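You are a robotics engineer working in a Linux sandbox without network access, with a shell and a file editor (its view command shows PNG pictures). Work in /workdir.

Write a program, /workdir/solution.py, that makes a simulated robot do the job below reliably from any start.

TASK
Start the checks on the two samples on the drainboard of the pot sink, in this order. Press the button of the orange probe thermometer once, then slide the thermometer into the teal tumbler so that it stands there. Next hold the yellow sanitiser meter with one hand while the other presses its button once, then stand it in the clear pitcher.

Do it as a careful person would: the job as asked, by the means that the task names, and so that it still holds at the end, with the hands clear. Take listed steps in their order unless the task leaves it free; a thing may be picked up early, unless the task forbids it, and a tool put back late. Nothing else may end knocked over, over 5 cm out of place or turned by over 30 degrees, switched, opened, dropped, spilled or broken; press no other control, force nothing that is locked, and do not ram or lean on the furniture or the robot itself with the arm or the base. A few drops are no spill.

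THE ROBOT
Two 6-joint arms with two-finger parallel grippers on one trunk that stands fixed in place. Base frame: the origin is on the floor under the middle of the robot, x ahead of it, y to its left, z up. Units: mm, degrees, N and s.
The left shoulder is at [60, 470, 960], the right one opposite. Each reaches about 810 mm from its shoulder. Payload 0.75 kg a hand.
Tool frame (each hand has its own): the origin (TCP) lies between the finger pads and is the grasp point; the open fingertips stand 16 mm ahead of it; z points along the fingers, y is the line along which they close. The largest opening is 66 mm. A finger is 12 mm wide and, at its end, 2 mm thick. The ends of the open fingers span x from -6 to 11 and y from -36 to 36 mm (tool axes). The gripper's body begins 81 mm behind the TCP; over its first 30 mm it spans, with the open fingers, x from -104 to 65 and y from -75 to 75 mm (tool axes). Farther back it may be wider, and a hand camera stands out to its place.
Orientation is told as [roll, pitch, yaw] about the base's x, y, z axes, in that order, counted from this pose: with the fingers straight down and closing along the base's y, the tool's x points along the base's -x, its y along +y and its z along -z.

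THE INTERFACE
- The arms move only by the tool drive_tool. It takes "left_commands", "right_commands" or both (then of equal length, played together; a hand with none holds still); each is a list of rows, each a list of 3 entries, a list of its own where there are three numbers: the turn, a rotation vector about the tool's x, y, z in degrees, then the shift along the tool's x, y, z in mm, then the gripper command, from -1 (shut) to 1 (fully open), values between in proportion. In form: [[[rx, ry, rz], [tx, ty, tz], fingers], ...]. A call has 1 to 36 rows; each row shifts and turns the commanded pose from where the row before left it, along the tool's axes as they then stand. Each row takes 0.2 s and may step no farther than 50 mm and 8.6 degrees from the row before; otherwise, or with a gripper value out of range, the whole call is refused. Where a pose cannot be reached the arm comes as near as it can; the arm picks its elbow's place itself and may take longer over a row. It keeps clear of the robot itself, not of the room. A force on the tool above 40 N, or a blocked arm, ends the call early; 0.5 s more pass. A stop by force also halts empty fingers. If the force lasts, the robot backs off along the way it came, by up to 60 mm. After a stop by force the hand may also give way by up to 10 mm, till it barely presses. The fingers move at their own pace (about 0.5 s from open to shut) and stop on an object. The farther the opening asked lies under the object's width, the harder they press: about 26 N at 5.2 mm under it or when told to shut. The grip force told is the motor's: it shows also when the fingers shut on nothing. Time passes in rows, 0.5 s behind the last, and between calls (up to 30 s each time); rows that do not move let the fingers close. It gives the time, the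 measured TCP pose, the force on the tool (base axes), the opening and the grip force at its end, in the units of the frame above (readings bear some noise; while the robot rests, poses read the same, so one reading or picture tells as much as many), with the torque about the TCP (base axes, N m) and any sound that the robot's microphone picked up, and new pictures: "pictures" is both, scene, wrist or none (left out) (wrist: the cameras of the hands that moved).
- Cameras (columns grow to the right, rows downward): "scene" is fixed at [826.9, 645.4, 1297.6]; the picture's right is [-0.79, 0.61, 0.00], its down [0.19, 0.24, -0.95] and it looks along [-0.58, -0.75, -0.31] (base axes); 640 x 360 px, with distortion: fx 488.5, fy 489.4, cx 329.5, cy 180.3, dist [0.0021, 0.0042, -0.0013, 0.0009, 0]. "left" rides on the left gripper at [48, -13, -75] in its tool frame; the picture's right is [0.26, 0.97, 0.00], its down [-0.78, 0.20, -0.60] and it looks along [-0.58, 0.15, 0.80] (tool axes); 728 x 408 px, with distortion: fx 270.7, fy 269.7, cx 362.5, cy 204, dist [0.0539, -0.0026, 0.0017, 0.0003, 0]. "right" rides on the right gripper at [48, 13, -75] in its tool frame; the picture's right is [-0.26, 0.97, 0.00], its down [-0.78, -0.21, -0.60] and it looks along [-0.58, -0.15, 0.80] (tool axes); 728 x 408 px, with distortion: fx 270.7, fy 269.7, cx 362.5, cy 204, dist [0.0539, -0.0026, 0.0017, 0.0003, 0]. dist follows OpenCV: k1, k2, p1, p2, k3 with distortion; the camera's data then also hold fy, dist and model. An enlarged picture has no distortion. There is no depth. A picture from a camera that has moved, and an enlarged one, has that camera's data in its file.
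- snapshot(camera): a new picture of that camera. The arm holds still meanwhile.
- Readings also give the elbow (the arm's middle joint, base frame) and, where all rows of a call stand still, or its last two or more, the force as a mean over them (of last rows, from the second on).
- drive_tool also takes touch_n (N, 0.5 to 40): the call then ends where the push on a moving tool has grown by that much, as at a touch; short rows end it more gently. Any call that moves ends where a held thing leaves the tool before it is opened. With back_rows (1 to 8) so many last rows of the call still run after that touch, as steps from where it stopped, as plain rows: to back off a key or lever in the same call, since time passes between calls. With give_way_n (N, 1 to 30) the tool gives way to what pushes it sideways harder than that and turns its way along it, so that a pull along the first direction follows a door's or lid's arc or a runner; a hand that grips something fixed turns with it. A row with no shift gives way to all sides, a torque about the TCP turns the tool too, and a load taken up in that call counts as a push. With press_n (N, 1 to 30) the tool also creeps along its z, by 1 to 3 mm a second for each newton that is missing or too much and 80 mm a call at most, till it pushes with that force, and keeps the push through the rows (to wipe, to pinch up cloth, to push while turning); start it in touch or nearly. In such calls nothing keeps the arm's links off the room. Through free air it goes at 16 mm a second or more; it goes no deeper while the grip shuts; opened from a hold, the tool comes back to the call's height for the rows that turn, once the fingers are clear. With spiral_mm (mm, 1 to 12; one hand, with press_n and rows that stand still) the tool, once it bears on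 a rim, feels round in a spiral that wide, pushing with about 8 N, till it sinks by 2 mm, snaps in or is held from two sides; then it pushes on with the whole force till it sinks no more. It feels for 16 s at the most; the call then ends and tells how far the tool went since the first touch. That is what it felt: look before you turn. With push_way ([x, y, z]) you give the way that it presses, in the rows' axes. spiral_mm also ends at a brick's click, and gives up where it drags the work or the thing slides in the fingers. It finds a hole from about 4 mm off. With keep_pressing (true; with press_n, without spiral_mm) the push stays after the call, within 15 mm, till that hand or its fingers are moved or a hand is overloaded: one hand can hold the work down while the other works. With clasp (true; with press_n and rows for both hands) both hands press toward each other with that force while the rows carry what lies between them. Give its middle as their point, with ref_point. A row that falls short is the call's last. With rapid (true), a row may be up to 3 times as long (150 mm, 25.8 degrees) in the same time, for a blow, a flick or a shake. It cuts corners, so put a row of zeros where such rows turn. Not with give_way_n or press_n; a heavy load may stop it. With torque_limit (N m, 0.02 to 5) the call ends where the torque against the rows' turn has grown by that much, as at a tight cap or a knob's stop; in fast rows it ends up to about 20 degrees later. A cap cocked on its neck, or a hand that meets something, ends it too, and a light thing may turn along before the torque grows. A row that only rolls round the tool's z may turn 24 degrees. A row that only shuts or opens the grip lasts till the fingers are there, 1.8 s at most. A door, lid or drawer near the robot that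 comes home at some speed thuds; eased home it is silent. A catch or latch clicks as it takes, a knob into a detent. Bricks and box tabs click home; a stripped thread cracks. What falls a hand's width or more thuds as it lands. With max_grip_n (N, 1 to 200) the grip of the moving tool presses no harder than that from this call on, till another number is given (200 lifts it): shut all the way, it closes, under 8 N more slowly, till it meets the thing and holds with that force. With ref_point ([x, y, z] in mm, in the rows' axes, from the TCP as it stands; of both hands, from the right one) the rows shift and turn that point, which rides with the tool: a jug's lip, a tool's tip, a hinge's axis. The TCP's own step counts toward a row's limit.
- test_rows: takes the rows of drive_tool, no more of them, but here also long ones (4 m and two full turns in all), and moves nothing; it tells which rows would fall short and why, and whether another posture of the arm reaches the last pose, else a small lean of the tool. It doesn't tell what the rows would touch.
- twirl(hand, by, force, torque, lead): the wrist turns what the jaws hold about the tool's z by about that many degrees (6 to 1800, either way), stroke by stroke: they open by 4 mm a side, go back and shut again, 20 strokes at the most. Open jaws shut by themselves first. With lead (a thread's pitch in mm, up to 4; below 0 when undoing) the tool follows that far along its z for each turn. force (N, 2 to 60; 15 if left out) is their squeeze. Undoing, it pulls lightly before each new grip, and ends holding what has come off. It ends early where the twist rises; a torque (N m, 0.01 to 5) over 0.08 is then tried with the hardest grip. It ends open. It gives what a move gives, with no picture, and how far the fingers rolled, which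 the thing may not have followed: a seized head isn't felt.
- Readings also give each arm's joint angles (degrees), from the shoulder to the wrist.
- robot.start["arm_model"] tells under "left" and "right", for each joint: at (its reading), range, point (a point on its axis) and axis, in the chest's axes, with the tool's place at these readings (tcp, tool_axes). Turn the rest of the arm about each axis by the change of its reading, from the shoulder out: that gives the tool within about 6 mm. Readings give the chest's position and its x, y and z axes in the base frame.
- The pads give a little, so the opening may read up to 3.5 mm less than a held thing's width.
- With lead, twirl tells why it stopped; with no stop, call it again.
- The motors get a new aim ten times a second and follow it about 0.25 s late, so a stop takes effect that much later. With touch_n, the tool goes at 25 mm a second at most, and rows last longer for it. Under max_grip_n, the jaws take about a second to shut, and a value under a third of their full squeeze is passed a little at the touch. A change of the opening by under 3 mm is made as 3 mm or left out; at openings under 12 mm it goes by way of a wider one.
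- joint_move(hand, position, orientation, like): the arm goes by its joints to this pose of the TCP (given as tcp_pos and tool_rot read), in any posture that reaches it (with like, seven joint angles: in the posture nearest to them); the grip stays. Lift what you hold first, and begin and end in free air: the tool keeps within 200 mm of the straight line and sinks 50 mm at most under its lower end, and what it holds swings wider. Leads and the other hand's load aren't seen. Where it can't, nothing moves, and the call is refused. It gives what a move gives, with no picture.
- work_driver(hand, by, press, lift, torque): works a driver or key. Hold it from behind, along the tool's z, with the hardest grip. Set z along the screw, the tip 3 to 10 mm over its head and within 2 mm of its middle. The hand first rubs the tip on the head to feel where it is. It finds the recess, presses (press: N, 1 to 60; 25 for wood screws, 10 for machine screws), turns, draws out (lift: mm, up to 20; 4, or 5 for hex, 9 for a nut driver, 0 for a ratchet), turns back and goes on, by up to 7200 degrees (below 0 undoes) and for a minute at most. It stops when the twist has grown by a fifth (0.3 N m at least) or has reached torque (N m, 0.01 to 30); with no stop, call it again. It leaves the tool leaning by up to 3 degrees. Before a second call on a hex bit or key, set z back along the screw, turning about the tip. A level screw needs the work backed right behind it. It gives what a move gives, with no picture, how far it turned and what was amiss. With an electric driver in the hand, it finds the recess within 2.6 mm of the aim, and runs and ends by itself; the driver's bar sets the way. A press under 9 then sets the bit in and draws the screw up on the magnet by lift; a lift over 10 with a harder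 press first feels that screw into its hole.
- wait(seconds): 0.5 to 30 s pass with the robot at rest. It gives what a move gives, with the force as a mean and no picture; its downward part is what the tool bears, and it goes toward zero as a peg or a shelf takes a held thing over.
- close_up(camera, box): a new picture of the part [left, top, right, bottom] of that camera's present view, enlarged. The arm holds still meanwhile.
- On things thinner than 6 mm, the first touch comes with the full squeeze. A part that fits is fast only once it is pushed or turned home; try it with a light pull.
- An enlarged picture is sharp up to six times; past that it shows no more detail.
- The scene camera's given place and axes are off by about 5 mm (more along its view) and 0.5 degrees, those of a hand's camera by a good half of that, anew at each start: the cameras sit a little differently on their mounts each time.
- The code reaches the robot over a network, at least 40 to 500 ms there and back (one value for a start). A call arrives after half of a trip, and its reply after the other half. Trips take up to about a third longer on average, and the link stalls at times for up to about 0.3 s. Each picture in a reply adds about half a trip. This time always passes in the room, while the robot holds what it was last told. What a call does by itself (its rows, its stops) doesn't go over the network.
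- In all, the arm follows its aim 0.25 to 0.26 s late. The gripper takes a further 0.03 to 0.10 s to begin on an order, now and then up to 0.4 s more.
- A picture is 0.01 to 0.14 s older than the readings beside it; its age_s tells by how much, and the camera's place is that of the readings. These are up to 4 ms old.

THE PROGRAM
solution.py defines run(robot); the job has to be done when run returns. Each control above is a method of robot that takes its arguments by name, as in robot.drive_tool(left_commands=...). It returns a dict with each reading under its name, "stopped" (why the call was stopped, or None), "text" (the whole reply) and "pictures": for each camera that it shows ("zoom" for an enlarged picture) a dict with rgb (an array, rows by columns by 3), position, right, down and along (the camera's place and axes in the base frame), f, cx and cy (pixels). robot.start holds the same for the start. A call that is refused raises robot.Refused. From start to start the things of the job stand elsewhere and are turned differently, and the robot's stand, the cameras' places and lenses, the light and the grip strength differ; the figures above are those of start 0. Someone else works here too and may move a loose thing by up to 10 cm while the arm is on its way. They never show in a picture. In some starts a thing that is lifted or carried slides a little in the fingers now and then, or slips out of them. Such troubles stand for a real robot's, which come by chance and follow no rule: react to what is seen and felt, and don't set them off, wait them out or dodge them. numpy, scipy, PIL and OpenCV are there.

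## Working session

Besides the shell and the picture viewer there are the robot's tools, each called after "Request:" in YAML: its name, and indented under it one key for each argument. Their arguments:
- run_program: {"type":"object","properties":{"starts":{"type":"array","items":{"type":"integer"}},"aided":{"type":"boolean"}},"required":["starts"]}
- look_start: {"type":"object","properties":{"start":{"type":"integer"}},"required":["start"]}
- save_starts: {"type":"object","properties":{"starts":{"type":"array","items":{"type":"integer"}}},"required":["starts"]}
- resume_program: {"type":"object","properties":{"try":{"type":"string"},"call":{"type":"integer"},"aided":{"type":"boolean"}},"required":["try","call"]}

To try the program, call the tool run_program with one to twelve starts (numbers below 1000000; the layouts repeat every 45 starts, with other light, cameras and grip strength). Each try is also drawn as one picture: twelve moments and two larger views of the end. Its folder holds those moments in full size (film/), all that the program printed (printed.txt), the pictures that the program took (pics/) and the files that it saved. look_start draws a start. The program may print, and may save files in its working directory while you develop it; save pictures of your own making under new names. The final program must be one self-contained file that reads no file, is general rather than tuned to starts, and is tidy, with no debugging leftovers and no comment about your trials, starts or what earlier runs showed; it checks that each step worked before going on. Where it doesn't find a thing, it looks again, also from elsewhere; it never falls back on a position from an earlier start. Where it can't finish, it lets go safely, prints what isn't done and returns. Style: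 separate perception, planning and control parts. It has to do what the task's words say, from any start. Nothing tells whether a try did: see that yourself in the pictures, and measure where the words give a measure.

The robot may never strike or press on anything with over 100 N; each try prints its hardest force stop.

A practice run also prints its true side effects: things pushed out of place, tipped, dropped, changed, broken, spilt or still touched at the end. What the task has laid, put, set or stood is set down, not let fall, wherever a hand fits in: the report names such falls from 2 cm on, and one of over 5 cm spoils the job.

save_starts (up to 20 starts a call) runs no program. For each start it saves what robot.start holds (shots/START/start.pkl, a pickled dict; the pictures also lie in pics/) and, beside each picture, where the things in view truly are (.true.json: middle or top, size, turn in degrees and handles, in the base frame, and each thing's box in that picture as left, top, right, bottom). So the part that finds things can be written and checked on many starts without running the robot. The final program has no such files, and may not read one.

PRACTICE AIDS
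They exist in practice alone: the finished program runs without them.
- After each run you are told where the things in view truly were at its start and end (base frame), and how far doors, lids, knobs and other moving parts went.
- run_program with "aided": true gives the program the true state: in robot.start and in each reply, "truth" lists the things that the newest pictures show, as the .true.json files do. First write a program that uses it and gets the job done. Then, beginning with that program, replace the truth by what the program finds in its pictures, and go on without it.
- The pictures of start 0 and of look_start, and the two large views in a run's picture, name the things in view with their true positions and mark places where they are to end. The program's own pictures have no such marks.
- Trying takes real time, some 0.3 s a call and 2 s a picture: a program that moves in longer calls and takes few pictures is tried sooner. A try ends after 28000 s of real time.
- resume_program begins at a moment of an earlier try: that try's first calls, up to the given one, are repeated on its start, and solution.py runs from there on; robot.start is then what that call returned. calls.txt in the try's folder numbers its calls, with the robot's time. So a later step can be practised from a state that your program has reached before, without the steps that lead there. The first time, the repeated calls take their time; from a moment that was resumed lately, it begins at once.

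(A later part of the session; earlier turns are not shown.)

```bash
cd /workdir && cat dev/build.sh && dev/build.sh && wc -l solution.py dev/src/*.py && cat dev/src/f_job.py
```

```text
#!/bin/bash
# build.sh [final]
cd /workdir
cat dev/src/[a-f]_*.py > solution.py
[ "$1" = final ] || cat dev/debug.py >> solution.py
[ -n "$2" ] && cat $2 >> solution.py
python3 -m py_compile solution.py && wc -l solution.py
2070 solution.py
  2070 solution.py
   309 dev/src/a_model.py
   416 dev/src/b_see.py
   270 dev/src/c_world.py
   506 dev/src/d_plan.py
   124 dev/src/e_ctl.py
   363 dev/src/f_job.py
  4058 total
# ======================================================================================
# The job
# ======================================================================================

class Job:
    """Works through the steps. After each of them, and after any trouble, it looks again and
    plans from what it finds."""

    ROUNDS, REPEATS = 30, 6
    BODY_WIDTHS, PROBE_WIDTHS = (18.0, 45.0), (1.5, 16.0)
    DETOUR_COSTS = (2.5, 4.0, 6.0, 9.0)

    def __init__(self, robot):
        self.world = World(robot.start)
        self.eyes, self.arms = Eyes(robot, self.world), Arms(robot, self.world)
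        self.planner = Planner(self.world, robot.start["pictures"])
        self.surveyed, self.finished = False, False
        self.pressed, self.exits, self.troubles = set(), {}, Counter()

    # --- Moving about ---

    def travel(self, hand, tool):
        goal = self.world.solve(hand, tool)
        if not np.isfinite(goal).all():
            raise Trouble(f"out of the {hand} arm's reach")
        path = plan_travel(self.world, hand, goal)
        self.arms.follow(hand, path, pace=0.7 if self.world.load(hand) else 1.0, eased=True)

    def back_out(self, hand):
        """Leave the way that the hand came in by."""
        way_out = self.exits.pop(hand, [])
        if len(way_out):
            self.arms.glide(hand, *way_out)

    def park(self, hand):
        self.back_out(hand)
        home = lookouts(hand)[0]
        if self.arms.miss(hand, home) > 60:
            self.travel(hand, home)
        self.arms.open_to(hand, MAX_OPENING)

    def clear_hands(self):
        """Take every hand off what it touches, and the empty ones out of the way."""
        world, arms = self.world, self.arms
        for hand in SIDE:
            thing = world.load(hand)
            if thing or hand in self.exits:
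                arms.pause(hand)
            if thing and not between(world.openings[hand], self.BODY_WIDTHS):
                world.drop(thing)
                self.exits[hand] = self.planner.withdrawal(hand)
            if not world.load(hand) and arms.squeezes(hand):
                arms.open_to(hand, world.openings[hand] + 16)
                self.exits.setdefault(hand, self.planner.withdrawal(hand))
        for hand in sorted(SIDE, key=lambda name: bool(world.load(name))):
            (self.back_out if world.load(hand) else self.park)(hand)

    # --- Looking ---

    def survey(self):
        """Find the things and the board, and with them the errors of both arms."""
        world = self.world
        for hand in SIDE:
            if world.tool(hand)[Z, 3] < 1140:
                self.arms.follow(hand, [world.angles(hand) + RISE])
        self.eyes.look("scene")
        self.clear_hands()
        self.locate()
        for thing in THINGS:
            self.eyes.magnify(thing)
        self.eyes.overlook()
        self.surveyed = True

    def look_out(self, hand, tool):
        self.travel(hand, tool)
        self.eyes.look(hand)
        self.eyes.look("scene", self.world.missing())
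        self.park(hand)

    def locate(self):
        """Check where the things are; look for missing ones from other places."""
        world = self.world
        self.eyes.look("scene", check_only=True)
        for index, hand in product(range(len(lookouts("left"))), SIDE):
            if world.missing() and not world.load(hand):
                self.attempt(partial(self.look_out, hand, lookouts(hand)[index]))
        if world.missing():
            raise Trouble(f"the {world.missing()[0].name} is nowhere to be seen")

    def watch(self, hand, thing):
        """Look at a thing with the hand that is about to touch it."""
        expected = self.world.pose(thing)
        if thing not in self.eyes.look(hand, [thing]):
            self.world.doubted.add(thing)
            raise Trouble(f"the {hand} hand does not see the {thing.name}", hand)
        step = offset(expected, self.world.pose(thing))
        if length(step[:3]) > 20 or length(step[3:]) > 15:
            raise Trouble(f"the {thing.name} is not where it was")

    def check_hold(self, thing):
        """Make sure that a hand still holds the instrument, and see how."""
        hand = self.world.holders[thing]
        if not between(self.world.openings[hand], self.BODY_WIDTHS):
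            raise Trouble(f"the {hand} hand does not hold the {thing.name}")
        self.world.put_in_hand(thing, self.world.pose(thing), hand)
        if thing not in self.eyes.look(hand, [thing]):
            raise Trouble(f"the {thing.name} is not seen in the {hand} hand")

    def stands_in(self, thing, vessel):
        world = self.world
        if {thing, vessel} & set(world.missing()) or not world.stands(thing):
            return False
        T = inverse(world.pose(vessel)) @ world.pose(thing)
        tip = place(T, (thing.tip_x, 0, 0))
        return length(tip[:2]) < vessel.radius + 10 and tip[Z] < 30

    # --- Handling ---

    def come_to(self, thing, contacts):
        """Bring a hand to just short of its contact, steering by its own camera."""
        world, arms = self.world, self.arms
        _, hand, way = self.planner.choose(thing, contacts)
        if hand is None:
            raise Trouble(f"no hand gets at the {thing.name}")
        if not world.load(OTHER[hand]):
            self.park(OTHER[hand])
        arms.open_to(hand, contacts.openings[OFF])
        self.travel(hand, world.pose(thing) @ way[OFF])
        self.watch(hand, thing)
        arms.settle(hand, world.pose(thing) @ way[OFF], within=8)
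        self.exits[hand] = [world.pose(thing) @ way[OFF]]
        arms.settle(hand, world.pose(thing) @ way[NEAR], within=4)
        self.watch(hand, thing)
        arms.open_to(hand, contacts.openings[AT])
        self.exits[hand] = world.pose(thing) @ way[[NEAR, OFF]]
        return hand, way

    def grip(self, thing, contacts, widths):
        world, arms = self.world, self.arms
        hand, way = self.come_to(thing, contacts)
        arms.settle(hand, world.pose(thing) @ way[NEAR], within=3)
        arms.settle(hand, world.pose(thing) @ way[AT], within=2.5)
        arms.open_to(hand, 0)
        if not between(world.openings[hand], widths):
            raise Trouble(f"the {hand} hand's grip on the {thing.name} is bad", hand)
        return hand, way

    def pick_up(self, thing, picks):
        world = self.world
        hand, way = self.grip(thing, picks, self.BODY_WIDTHS)
        self.exits[hand] = [world.pose(thing) @ way[RAISED]]
        world.put_in_hand(thing, world.pose(thing), hand)
        self.back_out(hand)
        self.check_hold(thing)

    def release(self, hand, thing, T, opening):
        """Let go of an instrument that rests on the board at T, and see where it lies."""
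        self.exits[hand] = ways_to(self.world.tool(hand))[[NEAR, OFF]]
        self.world.put_on_board(thing, T, self.world.LAID_SPREAD)
        self.arms.open_to(hand, opening)
        self.back_out(hand)
        self.eyes.look(hand, [thing])

    def drag(self, thing, holds, picks):
        """Draw an instrument, by its face or its probe, to where it is easier to pick up."""
        world, arms = self.world, self.arms
        if holds is self.planner.SLIDES:
            hand, way = self.come_to(thing, holds)
            arms.settle(hand, world.pose(thing) @ way[RAISED], within=3)
            arms.glide(hand, world.pose(thing) @ way[AT])
        else:
            hand, way = self.grip(thing, holds, self.PROBE_WIDTHS)
        dragging = self.planner.dragging(thing, hand, way[AT], holds.openings[AT], picks)
        path = feasible(dragging, f"drag the {thing.name}", hand)
        del self.exits[hand]
        arms.glide(hand, *(path @ way[AT]))
        self.release(hand, thing, path[-1], holds.openings[AT])

    def lay_down(self, thing, laying):
        world, hand = self.world, self.world.holders[thing]
        T = feasible(laying, f"lay the {thing.name} down")
        self.travel(hand, shift(z=LIFT) @ T @ world.grasp(thing))
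        self.check_hold(thing)
        self.eyes.look("scene", check_only=True)
        tool = shift(z=1.5) @ T @ world.grasp(thing)
        load = load_balls(thing, world.grasp(thing))
        if not np.isfinite(Space(world, hand).costs(tool[None, None], GRASP_OPENING, load)):
            raise Trouble(f"the place for the {thing.name} is no longer free")
        self.exits[hand] = [shift(z=LIFT) @ tool]
        self.arms.settle(hand, shift(z=8) @ tool, within=5)
        self.arms.settle(hand, tool, within=5)
        self.release(hand, thing, T, GRASP_OPENING)

    def hold_out(self, thing, meeting):
        """Bring a held instrument to where the other hand gets at it."""
        holder = self.world.holders[thing]
        self.park(OTHER[holder])
        self.travel(holder, feasible(meeting, f"hold the {thing.name} out"))
        self.check_hold(thing)

    def let_loose(self, hand):
        """Open a hand round a thing that no longer needs it, and draw it straight back."""
        self.exits[hand] = [self.world.tool(hand) @ shift(z=-WITHDRAW)]
        self.arms.open_to(hand, GRASP_OPENING)
        self.back_out(hand)

    def regrasp(self, thing, prospects, other_way):
        """Give a held instrument to the other hand, or lay it down to be picked up anew."""
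        world, planner, giver = self.world, self.planner, self.world.holders[thing]
        takeovers = planner.picks(thing, prospects, other_way, behind=True)
        meeting = planner.meeting_to_give(thing, takeovers)
        laying = planner.laying(thing, planner.picks(thing, prospects))
        if laying[0] < meeting[0]:
            self.lay_down(thing, laying)
            return
        self.hold_out(thing, meeting)
        taker, _ = self.grip(thing, planner.beside(takeovers, giver, world.grasp(thing)), self.BODY_WIDTHS)
        del self.exits[taker]
        world.put_in_hand(thing, world.pose(thing), taker)
        self.let_loose(giver)
        self.park(giver)
        self.check_hold(thing)

    def take(self, thing, outlook):
        """Get an instrument into a hand so that the next step, whose cost outlook tells, is easy.
        It may go by other places and the other hand, but each such detour counts for more."""
        world, planner = self.world, self.planner
        prospects = planner.prospects(thing, outlook)
        for detour in self.DETOUR_COSTS:
            other_way = detour + planner.least(prospects)
            if not world.holders[thing]:
                picks = planner.picks(thing, prospects, other_way)
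                holds = planner.drag_holds(thing, picks, other_way)
                if holds:
                    self.drag(thing, holds, picks)
                    continue
                self.pick_up(thing, picks)
            if outlook(world.holders[thing], world.grasp(thing)) <= other_way + 0.5:
                return
            self.regrasp(thing, prospects, other_way)
        raise Trouble(f"no grasp on the {thing.name} suits")

    # --- The steps ---

    def press(self, thing):
        """Press the button. The meter is held for it, and so is a thermometer whose button no
        hand gets at."""
        world, planner, arms = self.world, self.planner, self.arms
        contacts = planner.PRESSES
        if thing is METER or world.holders[thing] or planner.choose(thing, contacts)[1] is None:
            self.take(thing, planner.holding_cost)
            holder = world.holders[thing]
            self.hold_out(thing, planner.meeting_to_press(thing))
            contacts = planner.beside(contacts, holder, world.grasp(thing))
        hand, way = self.come_to(thing, contacts)
        T, clicks = world.pose(thing), arms.clicks
        try:
            arms.settle(hand, T @ way[RAISED])
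            arms.push(hand, T @ way[AT], -T[:3, Z])
            self.back_out(hand)
        finally:
            if arms.clicks > clicks:
                self.pressed.add(thing)
        if thing not in self.pressed:
            raise Trouble(f"the {thing.name}'s button did not click")

    def stand(self, thing, vessel):
        """Stand an instrument in its vessel."""
        world, arms = self.world, self.arms
        self.take(thing, lambda hand, grasp: self.planner.insertion(thing, vessel, hand, grasp)[0])
        hand = world.holders[thing]
        self.park(OTHER[hand])
        poses = feasible(self.planner.insertion(thing, vessel, hand, world.grasp(thing)), f"the {vessel.name}")

        def tool(index):
            return world.pose(vessel) @ poses[index] @ world.grasp(thing)

        def tip():
            return place(inverse(world.grasp(thing)), (thing.tip_x, 0, 0))

        def aim_miss(index):
            """Look at the instrument and the vessel; how far is the tip from its place?"""
            self.check_hold(thing)
            seen = self.eyes.look("scene", [vessel, thing]) | self.eyes.look(hand, [vessel])
            if vessel not in seen and index == 0:
                world.doubted.add(vessel)
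                raise Trouble(f"the {vessel.name} is not seen", hand)
            return arms.miss(hand, tool(index), tip())

        self.travel(hand, shift(z=10) @ tool(0))
        for _ in range(4):
            miss = aim_miss(0)
            if miss > 45:
                raise Trouble(f"the {thing.name} is not over the {vessel.name}")
            arms.settle(hand, tool(0), within=4, point=tip())
            if miss < 16:
                break
        self.exits[hand] = [tool(0)]
        arms.glide(hand, tool(1), tool(2))
        self.exits[hand] = [tool(1), tool(0)]
        if aim_miss(2) > vessel.radius:
            raise Trouble(f"the {thing.name} is not in the {vessel.name}")
        self.exits[hand] = [tool(2), tool(1), tool(0)]
        arms.glide(hand, tool(3), tool(4))
        arms.settle(hand, tool(4), within=4, point=tip())
        world.put(thing, world.pose(thing))
        world.doubted.add(thing)
        self.let_loose(hand)
        self.eyes.look(hand, [thing])

    def steps_left(self):
        """What is still to do, in its order: in words, with the instrument, and as a call."""
        steps = []
        for thing, vessel in ((THERMOMETER, TUMBLER), (METER, PITCHER)):
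            if thing not in self.pressed:
                steps.append((f"press the {thing.name}'s button", thing, partial(self.press, thing)))
            if not self.stands_in(thing, vessel):
                steps.append((f"stand the {thing.name} in the {vessel.name}", thing, partial(self.stand, thing, vessel)))
        return steps

    def let_go(self, but=None):
        """Lay down whatever the hands hold."""
        for thing in {self.world.load(hand) for hand in SIDE} - {None, but}:
            picks = self.planner.picks(thing, self.planner.prospects(thing, lambda hand, grasp: 0.0))
            self.lay_down(thing, self.planner.laying(thing, picks))
            self.clear_hands()

    def attempt(self, action):
        """Say whether an action gets through without trouble, and learn from it if not."""
        try:
            action()
        except Trouble as trouble:
            print(f"Trouble: {trouble}")
            self.troubles[str(trouble)] += 1
            if trouble.blamed:
                self.planner.shun(trouble.blamed)
            return False
        return True

    def next_step(self):
        if not self.surveyed:
            self.survey()
        self.clear_hands()
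        self.locate()
        self.finished = not self.steps_left()
        for _, thing, step in self.steps_left()[:1]:
            self.let_go(but=thing)
            step()

    def work(self):
        for _ in range(self.ROUNDS):
            self.attempt(self.next_step)
            if self.finished:
                return
            if max(self.troubles.values(), default=0) > self.REPEATS:
                break
        for action in (self.clear_hands, self.let_go) * 3:
            self.attempt(action)
        print("Not done:", "; ".join(words for words, _, _ in self.steps_left()))


def run(robot):
    Job(robot).work()
```

Request:
run_program:
  starts: [30,31,16,19,20,21,22,23]
  aided: true

```text
start 30: the program ran to its end; ended at 308 s after 161 calls; force stops 0; side effects: none; picture: runs/027_start30/film.png
truly, at the start (base frame, mm): probe thermometer on key middle [533.0, -77.0, 922.0], slid to -0.0 (shut 0.0, open 4.0); probe thermometer middle [542.0, 15.0, 904.0], turned 174.0 degrees; teal cup top [390.0, 184.0, 897.0], turned -137.0 degrees; sanitiser meter middle [296.0, -29.0, 904.0], turned -177.0 degrees; sanitiser meter on key middle [302.0, -125.0, 922.0], slid to -0.0 (shut 0.0, open 4.0); pitcher middle [412.0, -254.0, 977.0], turned 0.0 degrees; tumbler middle [390.0, 184.0, 956.0], turned -137.0 degrees
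truly, at the end (base frame, mm): probe thermometer on key middle [383.0, 160.0, 1102.0], slid to -0.0 (shut 0.0, open 4.0); probe thermometer middle [386.0, 172.0, 1009.0], turned 170.0 degrees; teal cup top [390.0, 184.0, 897.0], turned -137.0 degrees; sanitiser meter middle [382.0, -243.0, 1004.0], turned -2.0 degrees; sanitiser meter on key middle [382.0, -211.0, 1097.0], slid to -0.0 (shut 0.0, open 4.0); pitcher middle [412.0, -254.0, 977.0], turned 0.0 degrees; tumbler middle [390.0, 184.0, 956.0], turned -137.0 degrees
truly, parts that move: probe thermometer on key slides from 0 (shut) to 4 (open) mm: -0 at the start, -0 to 2.7 on the way, -0 at the end; sanitiser meter on key slides from 0 (shut) to 4 (open) mm: -0 at the start, -0 to 3.5 on the way, -0 at the end

start 31: the program ran to its end; ended at 295 s after 137 calls; force stops 0; side effects: none; picture: runs/027_start31/film.png
truly, at the start (base frame, mm): probe thermometer on key middle [642.0, 147.0, 922.0], slid to -0.0 (shut 0.0, open 4.0); probe thermometer middle [642.0, 55.0, 904.0], turned 0.0 degrees; teal cup top [511.0, 241.0, 897.0], turned -113.0 degrees; sanitiser meter middle [343.0, 130.0, 904.0], turned 165.0 degrees; sanitiser meter on key middle [317.0, 37.0, 922.0], slid to -0.0 (shut 0.0, open 4.0); pitcher middle [369.0, -132.0, 977.0], turned -2.0 degrees; tumbler middle [511.0, 241.0, 956.0], turned -113.0 degrees
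truly, at the end (base frame, mm): probe thermometer on key middle [533.0, 251.0, 1102.0], slid to -0.0 (shut 0.0, open 4.0); probe thermometer middle [522.0, 246.0, 1009.0], turned -67.0 degrees; teal cup top [511.0, 241.0, 897.0], turned -113.0 degrees; sanitiser meter middle [345.0, -121.0, 1004.0], turned -16.0 degrees; sanitiser meter on key middle [349.0, -88.0, 1097.0], slid to -0.0 (shut 0.0, open 4.0); pitcher middle [369.0, -132.0, 977.0], turned -2.0 degrees; tumbler middle [511.0, 241.0, 956.0], turned -113.0 degrees
truly, parts that move: probe thermometer on key slides from 0 (shut) to 4 (open) mm: -0 at the start, -0 to 4 on the way, -0 at the end; sanitiser meter on key slides from 0 (shut) to 4 (open) mm: -0 at the start, -0 to 2.4 on the way, -0 at the end

start 16: the program ran to its end; ended at 341 s after 171 calls; force stops 0; side effects: none; picture: runs/027_start16/film.png
truly, at the start (base frame, mm): probe thermometer on key middle [461.0, 166.0, 922.0], slid to -0.0 (shut 0.0, open 4.0); probe thermometer middle [482.0, 76.0, 904.0], turned 13.0 degrees; teal cup top [457.0, 277.0, 897.0], turned -164.0 degrees; sanitiser meter middle [361.0, 118.0, 904.0], turned 179.0 degrees; sanitiser meter on key middle [360.0, 22.0, 922.0], slid to -0.0 (shut 0.0, open 4.0); pitcher middle [407.0, -188.0, 977.0], turned 169.0 degrees; tumbler middle [457.0, 277.0, 956.0], turned -164.0 degrees
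truly, at the end (base frame, mm): probe thermometer on key middle [480.0, 276.0, 1103.0], slid to -0.0 (shut 0.0, open 4.0); probe thermometer middle [470.0, 276.0, 1009.0], turned -90.0 degrees; teal cup top [457.0, 277.0, 897.0], turned -164.0 degrees; sanitiser meter middle [450.0, -193.0, 1004.0], turned -91.0 degrees; sanitiser meter on key middle [483.0, -193.0, 1097.0], slid to -0.0 (shut 0.0, open 4.0); tumbler middle [457.0, 277.0, 956.0], turned -164.0 degrees; pitcher middle [407.0, -188.0, 977.0], turned 169.0 degrees
truly, parts that move: probe thermometer on key slides from 0 (shut) to 4 (open) mm: -0 at the start, -0 to 2.4 on the way, -0 at the end; sanitiser meter on key slides from 0 (shut) to 4 (open) mm: -0 at the start, -0 to 2.5 on the way, -0 at the end
Trouble: the left arm stopped: stopped in row 1 (left hand): the held thing left the tool; the commanded pose is now the measured one
Trouble: the right arm stopped: stopped in row 7 (right hand): the held thing left the tool; the commanded pose is now the measured one

start 19: the program ran to its end; ended at 365 s after 160 calls; force stops 0; side effects: none; picture: runs/027_start19/film.png
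truly, at the start (base frame, mm): probe thermometer on key middle [574.0, 133.0, 922.0], slid to -0.0 (shut 0.0, open 4.0); probe thermometer middle [538.0, 48.0, 904.0], turned -23.0 degrees; teal cup top [484.0, 248.0, 897.0], turned 130.0 degrees; sanitiser meter middle [430.0, 51.0, 904.0], turned 180.0 degrees; sanitiser meter on key middle [430.0, -45.0, 922.0], slid to -0.0 (shut 0.0, open 4.0); pitcher sink top [445.0, -166.0, 897.0], turned 2.0 degrees; pitcher middle [477.0, -165.0, 977.0], turned 2.0 degrees; tumbler middle [484.0, 248.0, 956.0], turned 130.0 degrees
truly, at the end (base frame, mm): probe thermometer on key middle [506.0, 252.0, 1103.0], slid to -0.0 (shut 0.0, open 4.0); probe thermometer middle [496.0, 252.0, 1009.0], turned -74.0 degrees; teal cup top [484.0, 248.0, 897.0], turned 130.0 degrees; sanitiser meter middle [433.0, -164.0, 1004.0], turned -92.0 degrees; sanitiser meter on key middle [369.0, -163.0, 1079.0], slid to -0.0 (shut 0.0, open 4.0); tumbler middle [484.0, 248.0, 956.0], turned 130.0 degrees; pitcher middle [476.0, -165.0, 977.0], turned 2.0 degrees
truly, parts that move: probe thermometer on key slides from 0 (shut) to 4 (open) mm: -0 at the start, -0 to 4 on the way, -0 at the end; sanitiser meter on key slides from 0 (shut) to 4 (open) mm: -0 at the start, -0 to 2.5 on the way, -0 at the end
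Trouble: the thermometer's button did not click

start 20: the program ran to its end; ended at 296 s after 133 calls; force stops 0; side effects: none; picture: runs/027_start20/film.png
truly, at the start (base frame, mm): probe thermometer on key middle [615.0, 239.0, 922.0], slid to -0.0 (shut 0.0, open 4.0); probe thermometer middle [595.0, 149.0, 904.0], turned -12.0 degrees; teal cup top [443.0, 279.0, 897.0], turned 80.0 degrees; sanitiser meter middle [399.0, 91.0, 904.0], turned 180.0 degrees; sanitiser meter on key middle [399.0, -5.0, 922.0], slid to -0.0 (shut 0.0, open 4.0); pitcher middle [415.0, -178.0, 977.0], turned 18.0 degrees; tumbler middle [443.0, 279.0, 956.0], turned 80.0 degrees
truly, at the end (base frame, mm): probe thermometer on key middle [466.0, 288.0, 1102.0], slid to -0.0 (shut 0.0, open 4.0); probe thermometer middle [456.0, 283.0, 1009.0], turned -62.0 degrees; teal cup top [443.0, 279.0, 897.0], turned 80.0 degrees; sanitiser meter middle [387.0, -177.0, 1004.0], turned -14.0 degrees; sanitiser meter on key middle [397.0, -146.0, 1097.0], slid to -0.0 (shut 0.0, open 4.0); tumbler middle [443.0, 279.0, 956.0], turned 80.0 degrees; pitcher middle [415.0, -178.0, 977.0], turned 18.0 degrees
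truly, parts that move: probe thermometer on key slides from 0 (shut) to 4 (open) mm: -0 at the start, -0 to 3.2 on the way, -0 at the end; sanitiser meter on key slides from 0 (shut) to 4 (open) mm: -0 at the start, -0 to 2.6 on the way, -0 at the end

start 21: the program ran to its end; ended at 341 s after 169 calls; force stops 0; side effects: none; picture: runs/027_start21/film.png
truly, at the start (base frame, mm): probe thermometer on key middle [574.0, -161.0, 922.0], slid to -0.0 (shut 0.0, open 4.0); probe thermometer middle [599.0, -72.0, 904.0], turned 164.0 degrees; teal cup top [423.0, 146.0, 897.0], turned -89.0 degrees; sanitiser meter middle [460.0, -68.0, 904.0], turned 156.0 degrees; sanitiser meter on key middle [421.0, -157.0, 922.0], slid to -0.0 (shut 0.0, open 4.0); pitcher middle [412.0, -329.0, 977.0], turned 0.0 degrees; tumbler middle [423.0, 146.0, 956.0], turned -89.0 degrees
truly, at the end (base frame, mm): probe thermometer on key middle [440.0, 163.0, 1102.0], slid to -0.0 (shut 0.0, open 4.0); probe thermometer middle [432.0, 155.0, 1009.0], turned -44.0 degrees; teal cup top [423.0, 146.0, 897.0], turned -89.0 degrees; sanitiser meter middle [381.0, -316.0, 1004.0], turned -15.0 degrees; sanitiser meter on key middle [392.0, -286.0, 1097.0], slid to -0.0 (shut 0.0, open 4.0); pitcher sink top [380.0, -329.0, 897.0], turned 0.0 degrees; pitcher middle [412.0, -329.0, 977.0], turned 0.0 degrees; tumbler middle [423.0, 146.0, 956.0], turned -89.0 degrees
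truly, parts that move: probe thermometer on key slides from 0 (shut) to 4 (open) mm: -0 at the start, -0 to 2.9 on the way, -0 at the end; sanitiser meter on key slides from 0 (shut) to 4 (open) mm: -0 at the start, -0 to 4 on the way, -0 at the end
Trouble: the left hand does not see the meter

start 22: the program ran to its end; ended at 375 s after 180 calls; force stops 0; side effects: none; picture: runs/027_start22/film.png
truly, at the start (base frame, mm): probe thermometer on key middle [510.0, 91.0, 922.0], slid to -0.0 (shut 0.0, open 4.0); probe thermometer middle [504.0, 183.0, 904.0], turned -176.0 degrees; teal cup top [395.0, 276.0, 897.0], turned 130.0 degrees; sanitiser meter middle [430.0, 62.0, 904.0], turned 180.0 degrees; sanitiser meter on key middle [430.0, -35.0, 922.0], slid to -0.0 (shut 0.0, open 4.0); tumbler middle [395.0, 276.0, 956.0], turned 130.0 degrees; pitcher middle [578.0, -125.0, 977.0], turned -14.0 degrees
truly, at the end (base frame, mm): probe thermometer on key middle [390.0, 252.0, 1102.0], slid to -0.0 (shut 0.0, open 4.0); probe thermometer middle [392.0, 264.0, 1009.0], turned 171.0 degrees; teal cup top [395.0, 276.0, 897.0], turned 130.0 degrees; sanitiser meter middle [540.0, -126.0, 1004.0], turned -42.0 degrees; sanitiser meter on key middle [497.0, -173.0, 1079.0], slid to -0.0 (shut 0.0, open 4.0); tumbler middle [395.0, 276.0, 956.0], turned 130.0 degrees; pitcher middle [578.0, -125.0, 977.0], turned -14.0 degrees
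truly, parts that move: probe thermometer on key slides from 0 (shut) to 4 (open) mm: -0 at the start, -0 to 2.4 on the way, -0 at the end; sanitiser meter on key slides from 0 (shut) to 4 (open) mm: -0 at the start, -0 to 3.1 on the way, -0 at the end
Trouble: the thermometer's button did not click
Trouble: the right hand does not see the meter

start 23: the program ran to its end; ended at 358 s after 174 calls; force stops 0; side effects: none; picture: runs/027_start23/film.png
truly, at the start (base frame, mm): probe thermometer on key middle [512.0, -97.0, 922.0], slid to -0.0 (shut 0.0, open 4.0); probe thermometer middle [565.0, -22.0, 904.0], turned 145.0 degrees; teal cup top [308.0, 125.0, 897.0], turned -179.0 degrees; sanitiser meter middle [380.0, 54.0, 904.0], turned 180.0 degrees; sanitiser meter on key middle [380.0, -43.0, 922.0], slid to -0.0 (shut 0.0, open 4.0); pitcher middle [368.0, -154.0, 977.0], turned -176.0 degrees; tumbler middle [308.0, 125.0, 956.0], turned -179.0 degrees
truly, at the end (base frame, mm): probe thermometer on key middle [323.0, 68.0, 1092.0], slid to -0.0 (shut 0.0, open 4.0); probe thermometer middle [312.0, 112.0, 1009.0], turned 9.0 degrees; teal cup top [308.0, 125.0, 897.0], turned -179.0 degrees; sanitiser meter middle [403.0, -140.0, 1004.0], turned 166.0 degrees; sanitiser meter on key middle [418.0, -78.0, 1079.0], slid to -0.0 (shut 0.0, open 4.0); pitcher middle [368.0, -154.0, 977.0], turned -176.0 degrees; tumbler middle [308.0, 125.0, 956.0], turned -179.0 degrees
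truly, parts that move: probe thermometer on key slides from 0 (shut) to 4 (open) mm: -0 at the start, -0 to 3.3 on the way, -0 at the end; sanitiser meter on key slides from 0 (shut) to 4 (open) mm: -0 at the start, -0 to 3.4 on the way, -0 at the end; left swing spout turns from -15 (shut) to 110 (open) degrees: 0 at the start, 0 to 0 on the way, 0 at the end; left hot tap lever turns from 0 (shut) to 90 (open) degrees: 0 at the start, 0 to 0 on the way, 0 at the end; spout valve turns from 0 (shut) to 80 (open) degrees: 80 at the start, 80 to 80 on the way, 80 at the end
Trouble: the thermometer's button did not click
```

```bash
cd /workdir/dev && cat log.sh && cat debug.py | head -90 && for s in 19 22 23; do echo == $s; grep -n -B14 -m1 "did not click" ../runs/027_start$s/dev.txt | cut -c1-200; done
```

```text
#!/bin/bash
# log.sh RUN FROMCALL TOCALL
awk -v a=$2 -v b=$3 '{n=substr($1,2)+0} n>=a && n<=b' /workdir/runs/$1/dev.txt | grep -v "see scene\|\] park\|\] travel\|\] locate" | cut -c1-${4:-170}


# ---- development logging (never part of the final program) ----
import pickle as _pk, time as _tm, traceback as _tb, os as _os
np.set_printoptions(precision=1, suppress=True, linewidth=200)
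_LOG = open("dev.txt", "w"); _REC = []; _TRUE = {}; _ST = {"clock": 0, "n": 0}
def _p(*a): print(f"[{_ST['n']} {_ST['clock']:.0f}]", *a, file=_LOG, flush=True)
def _truth(ts):
    T = {t['name']: t for t in ts}
    for th, n, k in ((THERMOMETER, 'probe thermometer', 57.5), (METER, 'sanitiser meter', 61.5)):
        if n in T and n + ' on key' in T:
            c, key = np.array(T[n]['centre'], float), np.array(T[n + ' on key']['centre'], float)
            _TRUE[th] = ('key', key, c, _ST['n'])
    if 'tumbler' in T: _TRUE[TUMBLER] = ('v', np.array(T['tumbler']['centre'][:2]), 0, _ST['n'])
    if 'pitcher' in T:
        y = T['pitcher']['yaw']; _TRUE[PITCHER] = ('v', place(shift(*T['pitcher']['centre']) @ turn(Z, y), (-32, 0, 0))[:2], y, _ST['n'])
class _Robot:
    def __init__(s, r): s.r = r; s.start = r.start; s.Refused = r.Refused; _truth(r.start.get('truth', []))
    def __getattr__(s, name):
        def call(**kw):
            o = getattr(s.r, name)(**kw); _ST['n'] += 1; _ST['clock'] = o.get('clock', _ST['clock'])
            if o.get('pictures'): _truth(o.get('truth') or []); _ST['pic'] = o['pictures']; _ST['truth'] = o.get('truth')
            if name == 'drive_tool':
                h = 'left' if 'left_commands' in kw else 'right'; q = np.delete(o[h + '_joint angles'], 2)
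                _p('  drive', h[0], len(kw[h + '_commands']), np.array(o[h + '_tcp_pos']), 'q', q.round().astype(int), 'F', round(float(length(np.array(o[h + '_force'])))), 'w', o[h + '_gripper_width'], o.get('heard') or '', o['stopped'] or '', [k for k in o if 'reach' in k] or '')
            return o
        return call
def _wrap(cls, name, show=None):
    f = getattr(cls, name)
    def g(self, *a, **k):
        args = [getattr(x, 'name', x) for x in a if isinstance(x, (str, Instrument, Vessel))]
        if not show: _p(name, *args)
        try: r = f(self, *a, **k)
        except Trouble as e:
            if not getattr(e, 'shown', 0): _p('TROUBLE', e); e.shown = 1
            raise
        if show: show(self, r, *a, **k)
        return r
    setattr(cls, name, g)
for _n in ('survey', 'locate', 'travel', 'park', 'pick_up', 'press', 'stand', 'drag', 'lay_down', 'next_step', 'regrasp', 'hold_out', 'let_loose'):
    if hasattr(Job, _n): _wrap(Job, _n)
def _desc(G):
    r = grasp_roll(G); G = turn(X, -r) @ G; z = G[:3, 2]; tip = place(G, FINGERTIP)
    return f"tip{tip} b{np.degrees(np.arctan2(-z[0], -z[2])):.0f} s{np.degrees(np.arcsin(G[2, 1])):.0f} w{np.degrees(np.arcsin(G[0, 1])):.0f} {'A' if G[0, 0] > 0 else 'B'}{int(r) or ''}"
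_wrap(Planner, 'choose', lambda s, r, *a: _p('  choose', r[1], f'{r[0]:.1f}', _desc(r[2][2]) if r[1] else ''))
_wrap(Arms, 'settle', lambda s, r, h, T, within=2, point=FINGERTIP: _p('  settled', f'{s.miss(h, T, point):.1f}', offset(T, s.world.tool(h))))
_wrap(Arms, 'glide', lambda *a, **k: 0)
_obs = World.observe
def _observe(s, cam, th, si, check_only=False):
    d = offset(s.pose(th), si.pose); r = _obs(s, cam, th, si, check_only); _ST['obs'] += f" (q{si.quality:.2f} d{d.round().astype(int)} {'ok' if r else 'NO'})"; return r
World.observe = _observe
def _plain(w):
    d = dict(w.__dict__)
    for k in ('anchors', 'holders'): d[k] = {t.name: v for t, v in d[k].items()}
    for k, v in d.items():
        if isinstance(v, set): d[k] = [t.name for t in v]
    return _pk.dumps(d)
_fnd = Eyes._find
def _find(s, cam, view, th, *a, **k):
    w = s.world; _ST['obs'] = ''; before = _plain(w)
    r = _fnd(s, cam, view, th, *a, **k); e = ''
    _REC.append(dict(n=_ST['n'], cam=cam, thing=th.name, world=before, after=_plain(w), pic=next(iter(_ST['pic'].values())), truth=_ST['truth'], found=r))
    if th in _TRUE and th in w.anchors and _TRUE[th][3] == _ST['n']:
        t = _TRUE[th]; T = w.pose(th)
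        e = f"err {place(T, (35, 0, 18)) - t[1]} {place(T, (-57.5 if th is THERMOMETER else -61.5, 0, 0)) - t[2]}" if t[0] == 'key' else f"err {place(T)[:2] - t[1]}"
        if th is PITCHER: e += f" yaw {t[2]}"
    if th is PITCHER and r: y = w.handle_yaws(0.3); e += f" handle {HANDLE_YAWS[w.handle_scores.argmax()]} ({w.handle_scores.max():.1f}) n{len(y)}"
    if w.holders.get(th): e += ' held ' + _desc(w.grasp(th))
    _p('  see', cam, th.name, r, _ST['obs'], e); return r
Eyes._find = _find
_DRV = []; _drv = Arms._drive
def _drive(s, hand, aims, *a, **k):
    w = s.world; e = dict(hand=hand, aim0=s.aims[hand].copy(), q0=w.readings[hand].copy(), aims=np.array(aims), load=bool(w.load(hand)), ok=False); _DRV.append(e)
    try: r = _drv(s, hand, aims, *a, **k); e['ok'] = True; return r
    finally: e['q1'] = w.readings[hand].copy(); e['n'] = _ST['n']
Arms._drive = _drive
_run = run
def run(robot):
    t0 = _tm.process_time()
    try: _run(_Robot(robot))
    except Exception: _p(_tb.format_exc()); raise
    finally: _pk.dump(_REC, open('rec.pkl', 'wb')); _pk.dump(_DRV, open('drv.pkl', 'wb')); _p('cpu', round(_tm.process_time() - t0))
== 19
54-[19 38]   settled 0.4 [-0.  -0.3  0.3  0.1  0.1  0.1]
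55-[20 38]   see left thermometer True  (q0.91 d[0 0 1 1 0 0] ok) err [-1.8 -4.8 -0. ] [-2.2 -4.8 -0. ]
56-[21 41]   drive l 5 [574.3 135.9 954.2] q [ 37  38  57 -13  61  -3] F 24 w 2.1   
57-[21 41]   settled 0.8 [-0.1  0.5 -0.6  0.  -0.1 -0. ]
58-[22 42]   drive l 2 [575.  136.4 946.7] q [ 37  38  58 -13  60  -3] F 7 w 2.1   
59-[23 44]   drive l 2 [572.7 134.6 941.7] q [ 37  38  59 -13  59  -2] F 13 w 2.1   
60-[24 45]   drive l 2 [575.9 136.9 944. ] q [ 37  38  58 -14  59  -2] F 24 w 2.1   
61-[25 47]   drive l 2 [574.6 136.8 939.2] q [ 37  38  59 -13  58  -2] F 9 w 2.1   
62-[26 48]   drive l 2 [573.2 135.5 935.9] q [ 37  39  59 -13  58  -2] F 5 w 2.1   
63-[27 50]   drive l 2 [574.7 138.1 934.3] q [ 36  39  60 -14  58  -2] F 11 w 2.1   
64-[28 51]   drive l 2 [574.2 137.1 933.2] q [ 37  39  60 -14  58  -2] F 21 w 2.1   
65-[29 52]   drive l 2 [575.5 134.4 933.1] q [ 37  39  60 -14  57  -2] F 8 w 2.1   
66-[30 54]   drive l 6 [575.2 134.8 960.5] q [ 37  38  56 -13  61  -3] F 9 w 2.1   
67-[31 58]   drive l 12 [ 550.9  137.9 1033.2] q [ 38  33  51 -12  72  -5] F 9 w 2.1   
68:[31 58] TROUBLE the thermometer's button did not click
== 22
53-[18 31]   settled 0.5 [ 0.4 -0.3 -0.2 -0.1  0.1 -0.2]
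54-[19 31]   see left thermometer True  (q0.87 d[ 0 -1  0 -1  0  0] ok) err [ 5.5 -2.   0. ] [ 4.9 -1.7 -0.1]
55-[20 32]   drive l 5 [511.   90.3 957.1] q [ 43  30  71 -11  51  38] F 21 w 2.9   
56-[20 32]   settled 1.1 [ 0.5 -0.5 -0.8  0.3 -0.1  0.2]
57-[21 33]   drive l 2 [512.5  90.7 950.7] q [ 43  30  72 -12  50  38] F 9 w 2.9   
58-[22 34]   drive l 2 [512.8  90.5 947.3] q [ 43  31  72 -12  50  39] F 8 w 2.9   
59-[23 35]   drive l 2 [512.1  91.  945.2] q [ 43  31  72 -12  50  38] F 9 w 2.9   
60-[24 36]   drive l 2 [511.1  90.1 941.9] q [ 43  31  72 -12  50  39] F 5 w 2.9   
61-[25 37]   drive l 2 [511.1  90.  940.1] q [ 43  31  72 -12  50  38] F 6 w 2.9   
62-[26 38]   drive l 2 [511.8  90.2 939.1] q [ 43  31  73 -12  49  38] F 7 w 2.9   
63-[27 40]   drive l 2 [512.7  90.9 938.3] q [ 43  31  73 -12  49  38] F 9 w 2.9   
64-[28 41]   drive l 2 [511.8  89.7 934.6] q [ 43  31  74 -12  48  39] F 5 w 2.9   
65-[29 42]   drive l 6 [511.1  90.5 962.5] q [ 43  30  70 -12  52  38] F 11 w 2.9   
66-[30 45]   drive l 12 [ 493.   100.8 1035.8] q [ 44  24  66 -11  63  36] F 10 w 2.9   
67:[30 45] TROUBLE the thermometer's button did not click
== 23
54-[19 32]   settled 2.4 [-1.9 -1.3 -0.4  0.3  0.2  0.1]
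55-[20 32]   see right thermometer True  (q0.96 d[ 0 -2 -4  1  1  0] ok) err [  6.7 -19.4   0. ] [  8.3 -19.8  -0. ]
56-[21 34]   drive r 5 [ 524.4 -115.1  962.8] q [21 38 70 63 69 38] F 6 w 3.1   
57-[21 34]   settled 1.6 [ 0.3 -1.4  0.6  0.2 -0.2 -0.2]
58-[22 35]   drive r 2 [ 525.2 -115.1  956.1] q [21 39 70 64 68 38] F 6 w 3.1   
59-[23 36]   drive r 2 [ 526.5 -115.1  955.7] q [21 39 70 64 68 38] F 19 w 3.1   
60-[24 37]   drive r 2 [ 524.9 -115.4  951.5] q [21 39 70 64 68 38] F 5 w 3.1   
61-[25 38]   drive r 2 [ 527.  -114.6  951.4] q [21 40 70 64 68 37] F 18 w 3.1   
62-[26 39]   drive r 2 [ 525.4 -115.7  945.1] q [21 40 71 64 68 36] F 7 w 3.1   
63-[27 40]   drive r 2 [ 527.2 -114.8  948.6] q [21 40 70 64 68 37] F 19 w 3.1   
64-[28 41]   drive r 2 [ 525.  -115.5  942.9] q [21 40 71 64 68 36] F 6 w 3.1   
65-[29 42]   drive r 2 [ 527.9 -114.6  942.7] q [21 40 70 64 68 36] F 9 w 3.1   
66-[30 44]   drive r 5 [ 525.2 -115.8  970.4] q [21 38 69 63 69 39] F 8 w 3.1   
67-[31 47]   drive r 12 [ 529.5 -150.4 1029.8] q [17 34 64 60 78 45] F 8 w 3.1   
68:[31 47] TROUBLE the thermometer's button did not click
```

```bash
cd /workdir/dev && cat src/e_ctl.py
```

```text
# ======================================================================================
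# Control
# ======================================================================================

def lead(hand, q, play):
    """How far the joints' aims have to lie from the angles q. A soft joint sags under the arm's
    weight and trails its aim by a dead band; play is the way that it last went, -1 or 1."""
    elbow, tool = arm_frames(hand, q)
    outward = turn(Z, -SIDE[hand] * q[..., 0])[..., :3, X]
    weight = (outward * (place(elbow) + place(tool, (0, 0, -110)) - 2 * shoulder(hand))).sum(-1) / 700
    at_shoulder = np.multiply.outer(weight, (0, 1, 0, 0, 0, 0))
    return play * ((0.16, 0.6, 0.44, 0.18, 0.18, 0.18) + 0.62 * at_shoulder) - 1.2 * at_shoulder


class Arms:
    """Moves the arms along joint paths, and learns the drift between their aims and readings."""

    LEAST_REVERSAL = np.array([0.05, 0.2, 0.1, 0.1, 0.1, 0.1])
    MOST_DRIFT = 1.5
    ROWS_PER_CALL = 36

    def __init__(self, robot, world):
        self.robot, self.world = robot, world
        self.plays = {hand: np.zeros(6) for hand in SIDE}
        self.drifts = {hand: np.zeros(6) for hand in SIDE}
        self.aims = {hand: self._aims_for(hand, world.angles(hand)) for hand in SIDE}
        self.fingers = dict.fromkeys(SIDE, 1.0)
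        self.clicks = 0

    def _aims_for(self, hand, q):
        readings = q - self.world.angles(hand) + self.world.readings[hand]
        return readings + lead(hand, readings, self.plays[hand]) + self.drifts[hand]

    def _drive(self, hand, aims):
        """Send one row for each set of joint angles."""
        for first in range(0, len(aims), self.ROWS_PER_CALL):
            batch = aims[first:first + self.ROWS_PER_CALL]
            poses = tool_pose(hand, np.r_[[self.aims[hand]], batch])
            steps = [offset(a, b).tolist() for a, b in zip(poses, poses[1:])]
            rows = [[step[3:], step[:3], self.fingers[hand]] for step in steps]
            try:
                reply = self.robot.drive_tool(**{f"{hand}_commands": rows})
            except self.robot.Refused as refusal:
                raise Trouble(f"the {hand} arm refused a move: {refusal}", hand) from refusal
            self.world.note(reply)
            self.aims[hand] = batch[-1]
            self.clicks += "click" in str(reply.get("heard"))
            stop = reply["stopped"]
            if stop:
                self.aims[hand] = self.world.readings[hand]
                self.plays[hand], self.drifts[hand] = np.array([0.0, 1, 0, 0, 0, 0]), np.zeros(6)
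                raise Trouble(f"the {hand} arm stopped: {stop}", None if "left the tool" in stop else hand)

    def follow(self, hand, path, pace=1.0, eased=False):
        """Pass through these joint angles; at a pace of 1 a row is 25 mm or 5 degrees long."""
        q, aims = self.world.angles(hand), []
        for goal in path:
            way, play = np.sign(goal - q), self.plays[hand]
            moves = (way == play) | (abs(goal - q) > self.LEAST_REVERSAL)
            goal, self.plays[hand] = np.where(moves, goal, q), np.where(moves, way, play)
            poses = tool_pose(hand, np.linspace(q, goal, 11))
            speeds = (length(np.diff(place(poses), axis=0)).max() * 10 / 25, abs(goal - q).max() / 6,
                      max(length(offset(a, b)[3:]) for a, b in zip(poses, poses[1:])) * 10 / 5)
            share = np.linspace(0, 1, int(max(speeds) / pace * (1.4 if eased else 1)) + 2)
            share -= eased * 0.6 * np.sin(2 * np.pi * share) / (2 * np.pi)
            takes_up_play = (self.plays[hand] != play)[1:3].any() or not aims
            aims.extend(self._aims_for(hand, q + np.outer(share, goal - q))[0 if takes_up_play else 1:])
            q = goal
        catch_up = np.linspace(self.aims[hand], aims[0], int(abs(aims[0] - self.aims[hand]).sum() / 4) + 2)
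        self._drive(hand, np.r_[catch_up[1:-1], aims])
        behind = self.aims[hand] - self._aims_for(hand, self.world.angles(hand))
        self.drifts[hand] = np.clip(self.drifts[hand] + 0.6 * behind, -self.MOST_DRIFT, self.MOST_DRIFT)
        if abs(behind).max() > 8:
            raise Trouble(f"the {hand} arm falls short", hand)

    def glide(self, hand, *tools, pace=0.5):
        """Move the tool along straight lines through these poses."""
        path, start = [], self.world.tool(hand)
        for tool in tools:
            step = offset(start, tool)
            for share in np.linspace(0, 1, int(max(length(step[:3]) / 20, length(step[3:]) / 6)) + 2)[1:]:
                path.append(self.world.solve(hand, nudge(start, step * share)))
            start = tool
        jumps = abs(np.diff(np.r_[[self.world.angles(hand)], path], axis=0))
        if not (jumps < 35).all():
            raise Trouble(f"the {hand} arm can't follow its line", hand)
        self.follow(hand, path, pace)

    def miss(self, hand, tool, point=FINGERTIP):
        """How far a point of the tool's frame is from where the pose would have it."""
        return length(place(tool, point) - place(self.world.tool(hand), point))

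    def settle(self, hand, tool, within=2.0, point=FINGERTIP):
        """Go to a pose nearby and correct what the joints leave undone."""
        for _ in range(4):
            if self.miss(hand, tool, point) < within and length(offset(self.world.tool(hand), tool)[3:]) < 2:
                return
            self.glide(hand, tool)
        if self.miss(hand, tool, point) > within + 4:
            raise Trouble(f"the {hand} hand does not get to its place", hand)

    def pause(self, hand):
        self._drive(hand, np.array([self.aims[hand]] * 2))

    def open_to(self, hand, opening):
        """Set the fingers; with an opening of zero they shut with their full force."""
        fingers = 2 * min(opening / MAX_OPENING, 1) - 1
        if fingers != self.fingers[hand]:
            self.fingers[hand] = fingers
            self.pause(hand)

    def squeezes(self, hand):
        return self.fingers[hand] == -1 and self.world.openings[hand] > 1.5

    def push(self, hand, contact, direction):
        """Push a button in small steps until it clicks, and come off it."""
        clicks = self.clicks
        for depth in np.arange(-5, 10, 2.0):
            self.glide(hand, pose(origin=depth * direction) @ contact)
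            if self.clicks > clicks:
                break
        self.glide(hand, pose(origin=-(OVER_KEY + 5) * direction) @ contact)
```

```bash
cd /workdir/dev && for s in 19 22 23; do echo == $s; grep -A14 -m1 "did not click" ../runs/027_start$s/dev.txt | grep "see.*thermo" | cut -c1-200; done; for s in 21 22; do echo == $s; grep -B6 -A8 -m1 "does not see" ../runs/027_start$s/dev.txt | cut -c1-200; done
```

```text
== 19
[34 65]   see scene thermometer True  (q0.79 d[ 0  0 -4 -1  0  0] ok) (q0.79 d[ 0  0 -4 -1  0  0] ok) err [-2.  -5.7 -0. ] [-2.5 -5.6 -0. ]
== 22
[33 52]   see scene thermometer True  (q0.80 d[ 0  0 -8  2  0  0] ok) (q0.80 d[ 0  0 -8  2  0  0] ok) err [ 5.4 -4.6 -0. ] [ 4.6 -5.1 -0. ]
== 23
[35 57]   see scene thermometer True  (q0.87 d[ 0  0 -5  0 -1  0] ok) (q0.87 d[ 0  0 -5  0 -1  0] ok) err [  8.4 -21.3   0. ] [ 10.7 -23.1  -0. ]
== 21
[104 202]   choose left 1.4 tip[31.7  1.1 26.3] b42 s13 w0 B
[105 204]   drive l 2 [ 286.7  351.2 1209.9] q [ 16 -27  90  16  96 -35] F 3 w 2.5   
[105 204] travel left
[106 212]   drive l 36 [ 333.9   14.5 1085.9] q [ 67  14  74 -24  64 -98] F 13 w 2.5   
[107 215]   drive l 11 [ 283.9  -55.9 1056.6] q [  76   22   71  -31   58 -108] F 15 w 2.5   
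[108 215]   see left meter False  err [ 4.5  2.6 -0.8] [ 4.5  1.6 -0.8] held tip[10.1  0.1 -4.4] b-30 s0 w-0 A
[108 215] TROUBLE the left hand does not see the meter
[108 215] next_step
[109 216]   drive r 2 [351.7 -94.5 948.7] q [42 36 62 24 98 64] F 2 w 37.2   
[109 216] park left
[109 216] travel left
[110 224]   drive l 36 [ 320.9  312.8 1191.5] q [ 25 -19  87  10  92 -46] F 15 w 2.5   
[111 227]   drive l 11 [ 285.7  346.1 1206. ] q [ 16 -26  90  17  97 -35] F 14 w 2.5   
[112 230]   drive l 2 [ 286.   345.9 1206.2] q [ 16 -26  90  17  97 -35] F 3 w 65.9   
[112 230] locate
== 22
[108 199]   choose right 2.5 tip[32.4  0.  26.7] b55 s-0 w0 B
[109 201]   drive r 2 [ 287.  -351.2 1209.9] q [ 15 -27  90  16  97 -35] F 2 w 2.4   
[109 201] travel right
[110 209]   drive r 36 [ 384.3 -245.5 1101.2] q [ 50  -9 101 -36  68 -84] F 6 w 2.4   
[111 215]   drive r 28 [ 316.1  -62.6 1046.1] q [  75    3  109  -71   48 -119] F 6 w 2.4   
[112 215]   see right meter False  err [ 4.9 -2.2  0.7] [ 4.1 -2.2  1.1] held tip[27.9  0.3 -3.5] b-28 s-7 w0 A
[112 215] TROUBLE the right hand does not see the meter
[112 215] next_step
[113 216]   drive l 2 [386.7 -58.2 954.4] q [50 35 70 39 47 56] F 13 w 38.5   
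[113 216] park right
[113 216] travel right
[114 224]   drive r 36 [ 377.  -292.9 1120.5] q [ 41 -13  98 -24  75 -70] F 8 w 2.4   
[115 231]   drive r 29 [ 293.7 -358.6 1206.7] q [ 15 -26  90  13  97 -33] F 8 w 2.4   
[116 232]   drive r 2 [ 293.5 -358.7 1207.1] q [ 15 -26  90  13  97 -33] F 6 w 65.7   
[116 232] locate
```

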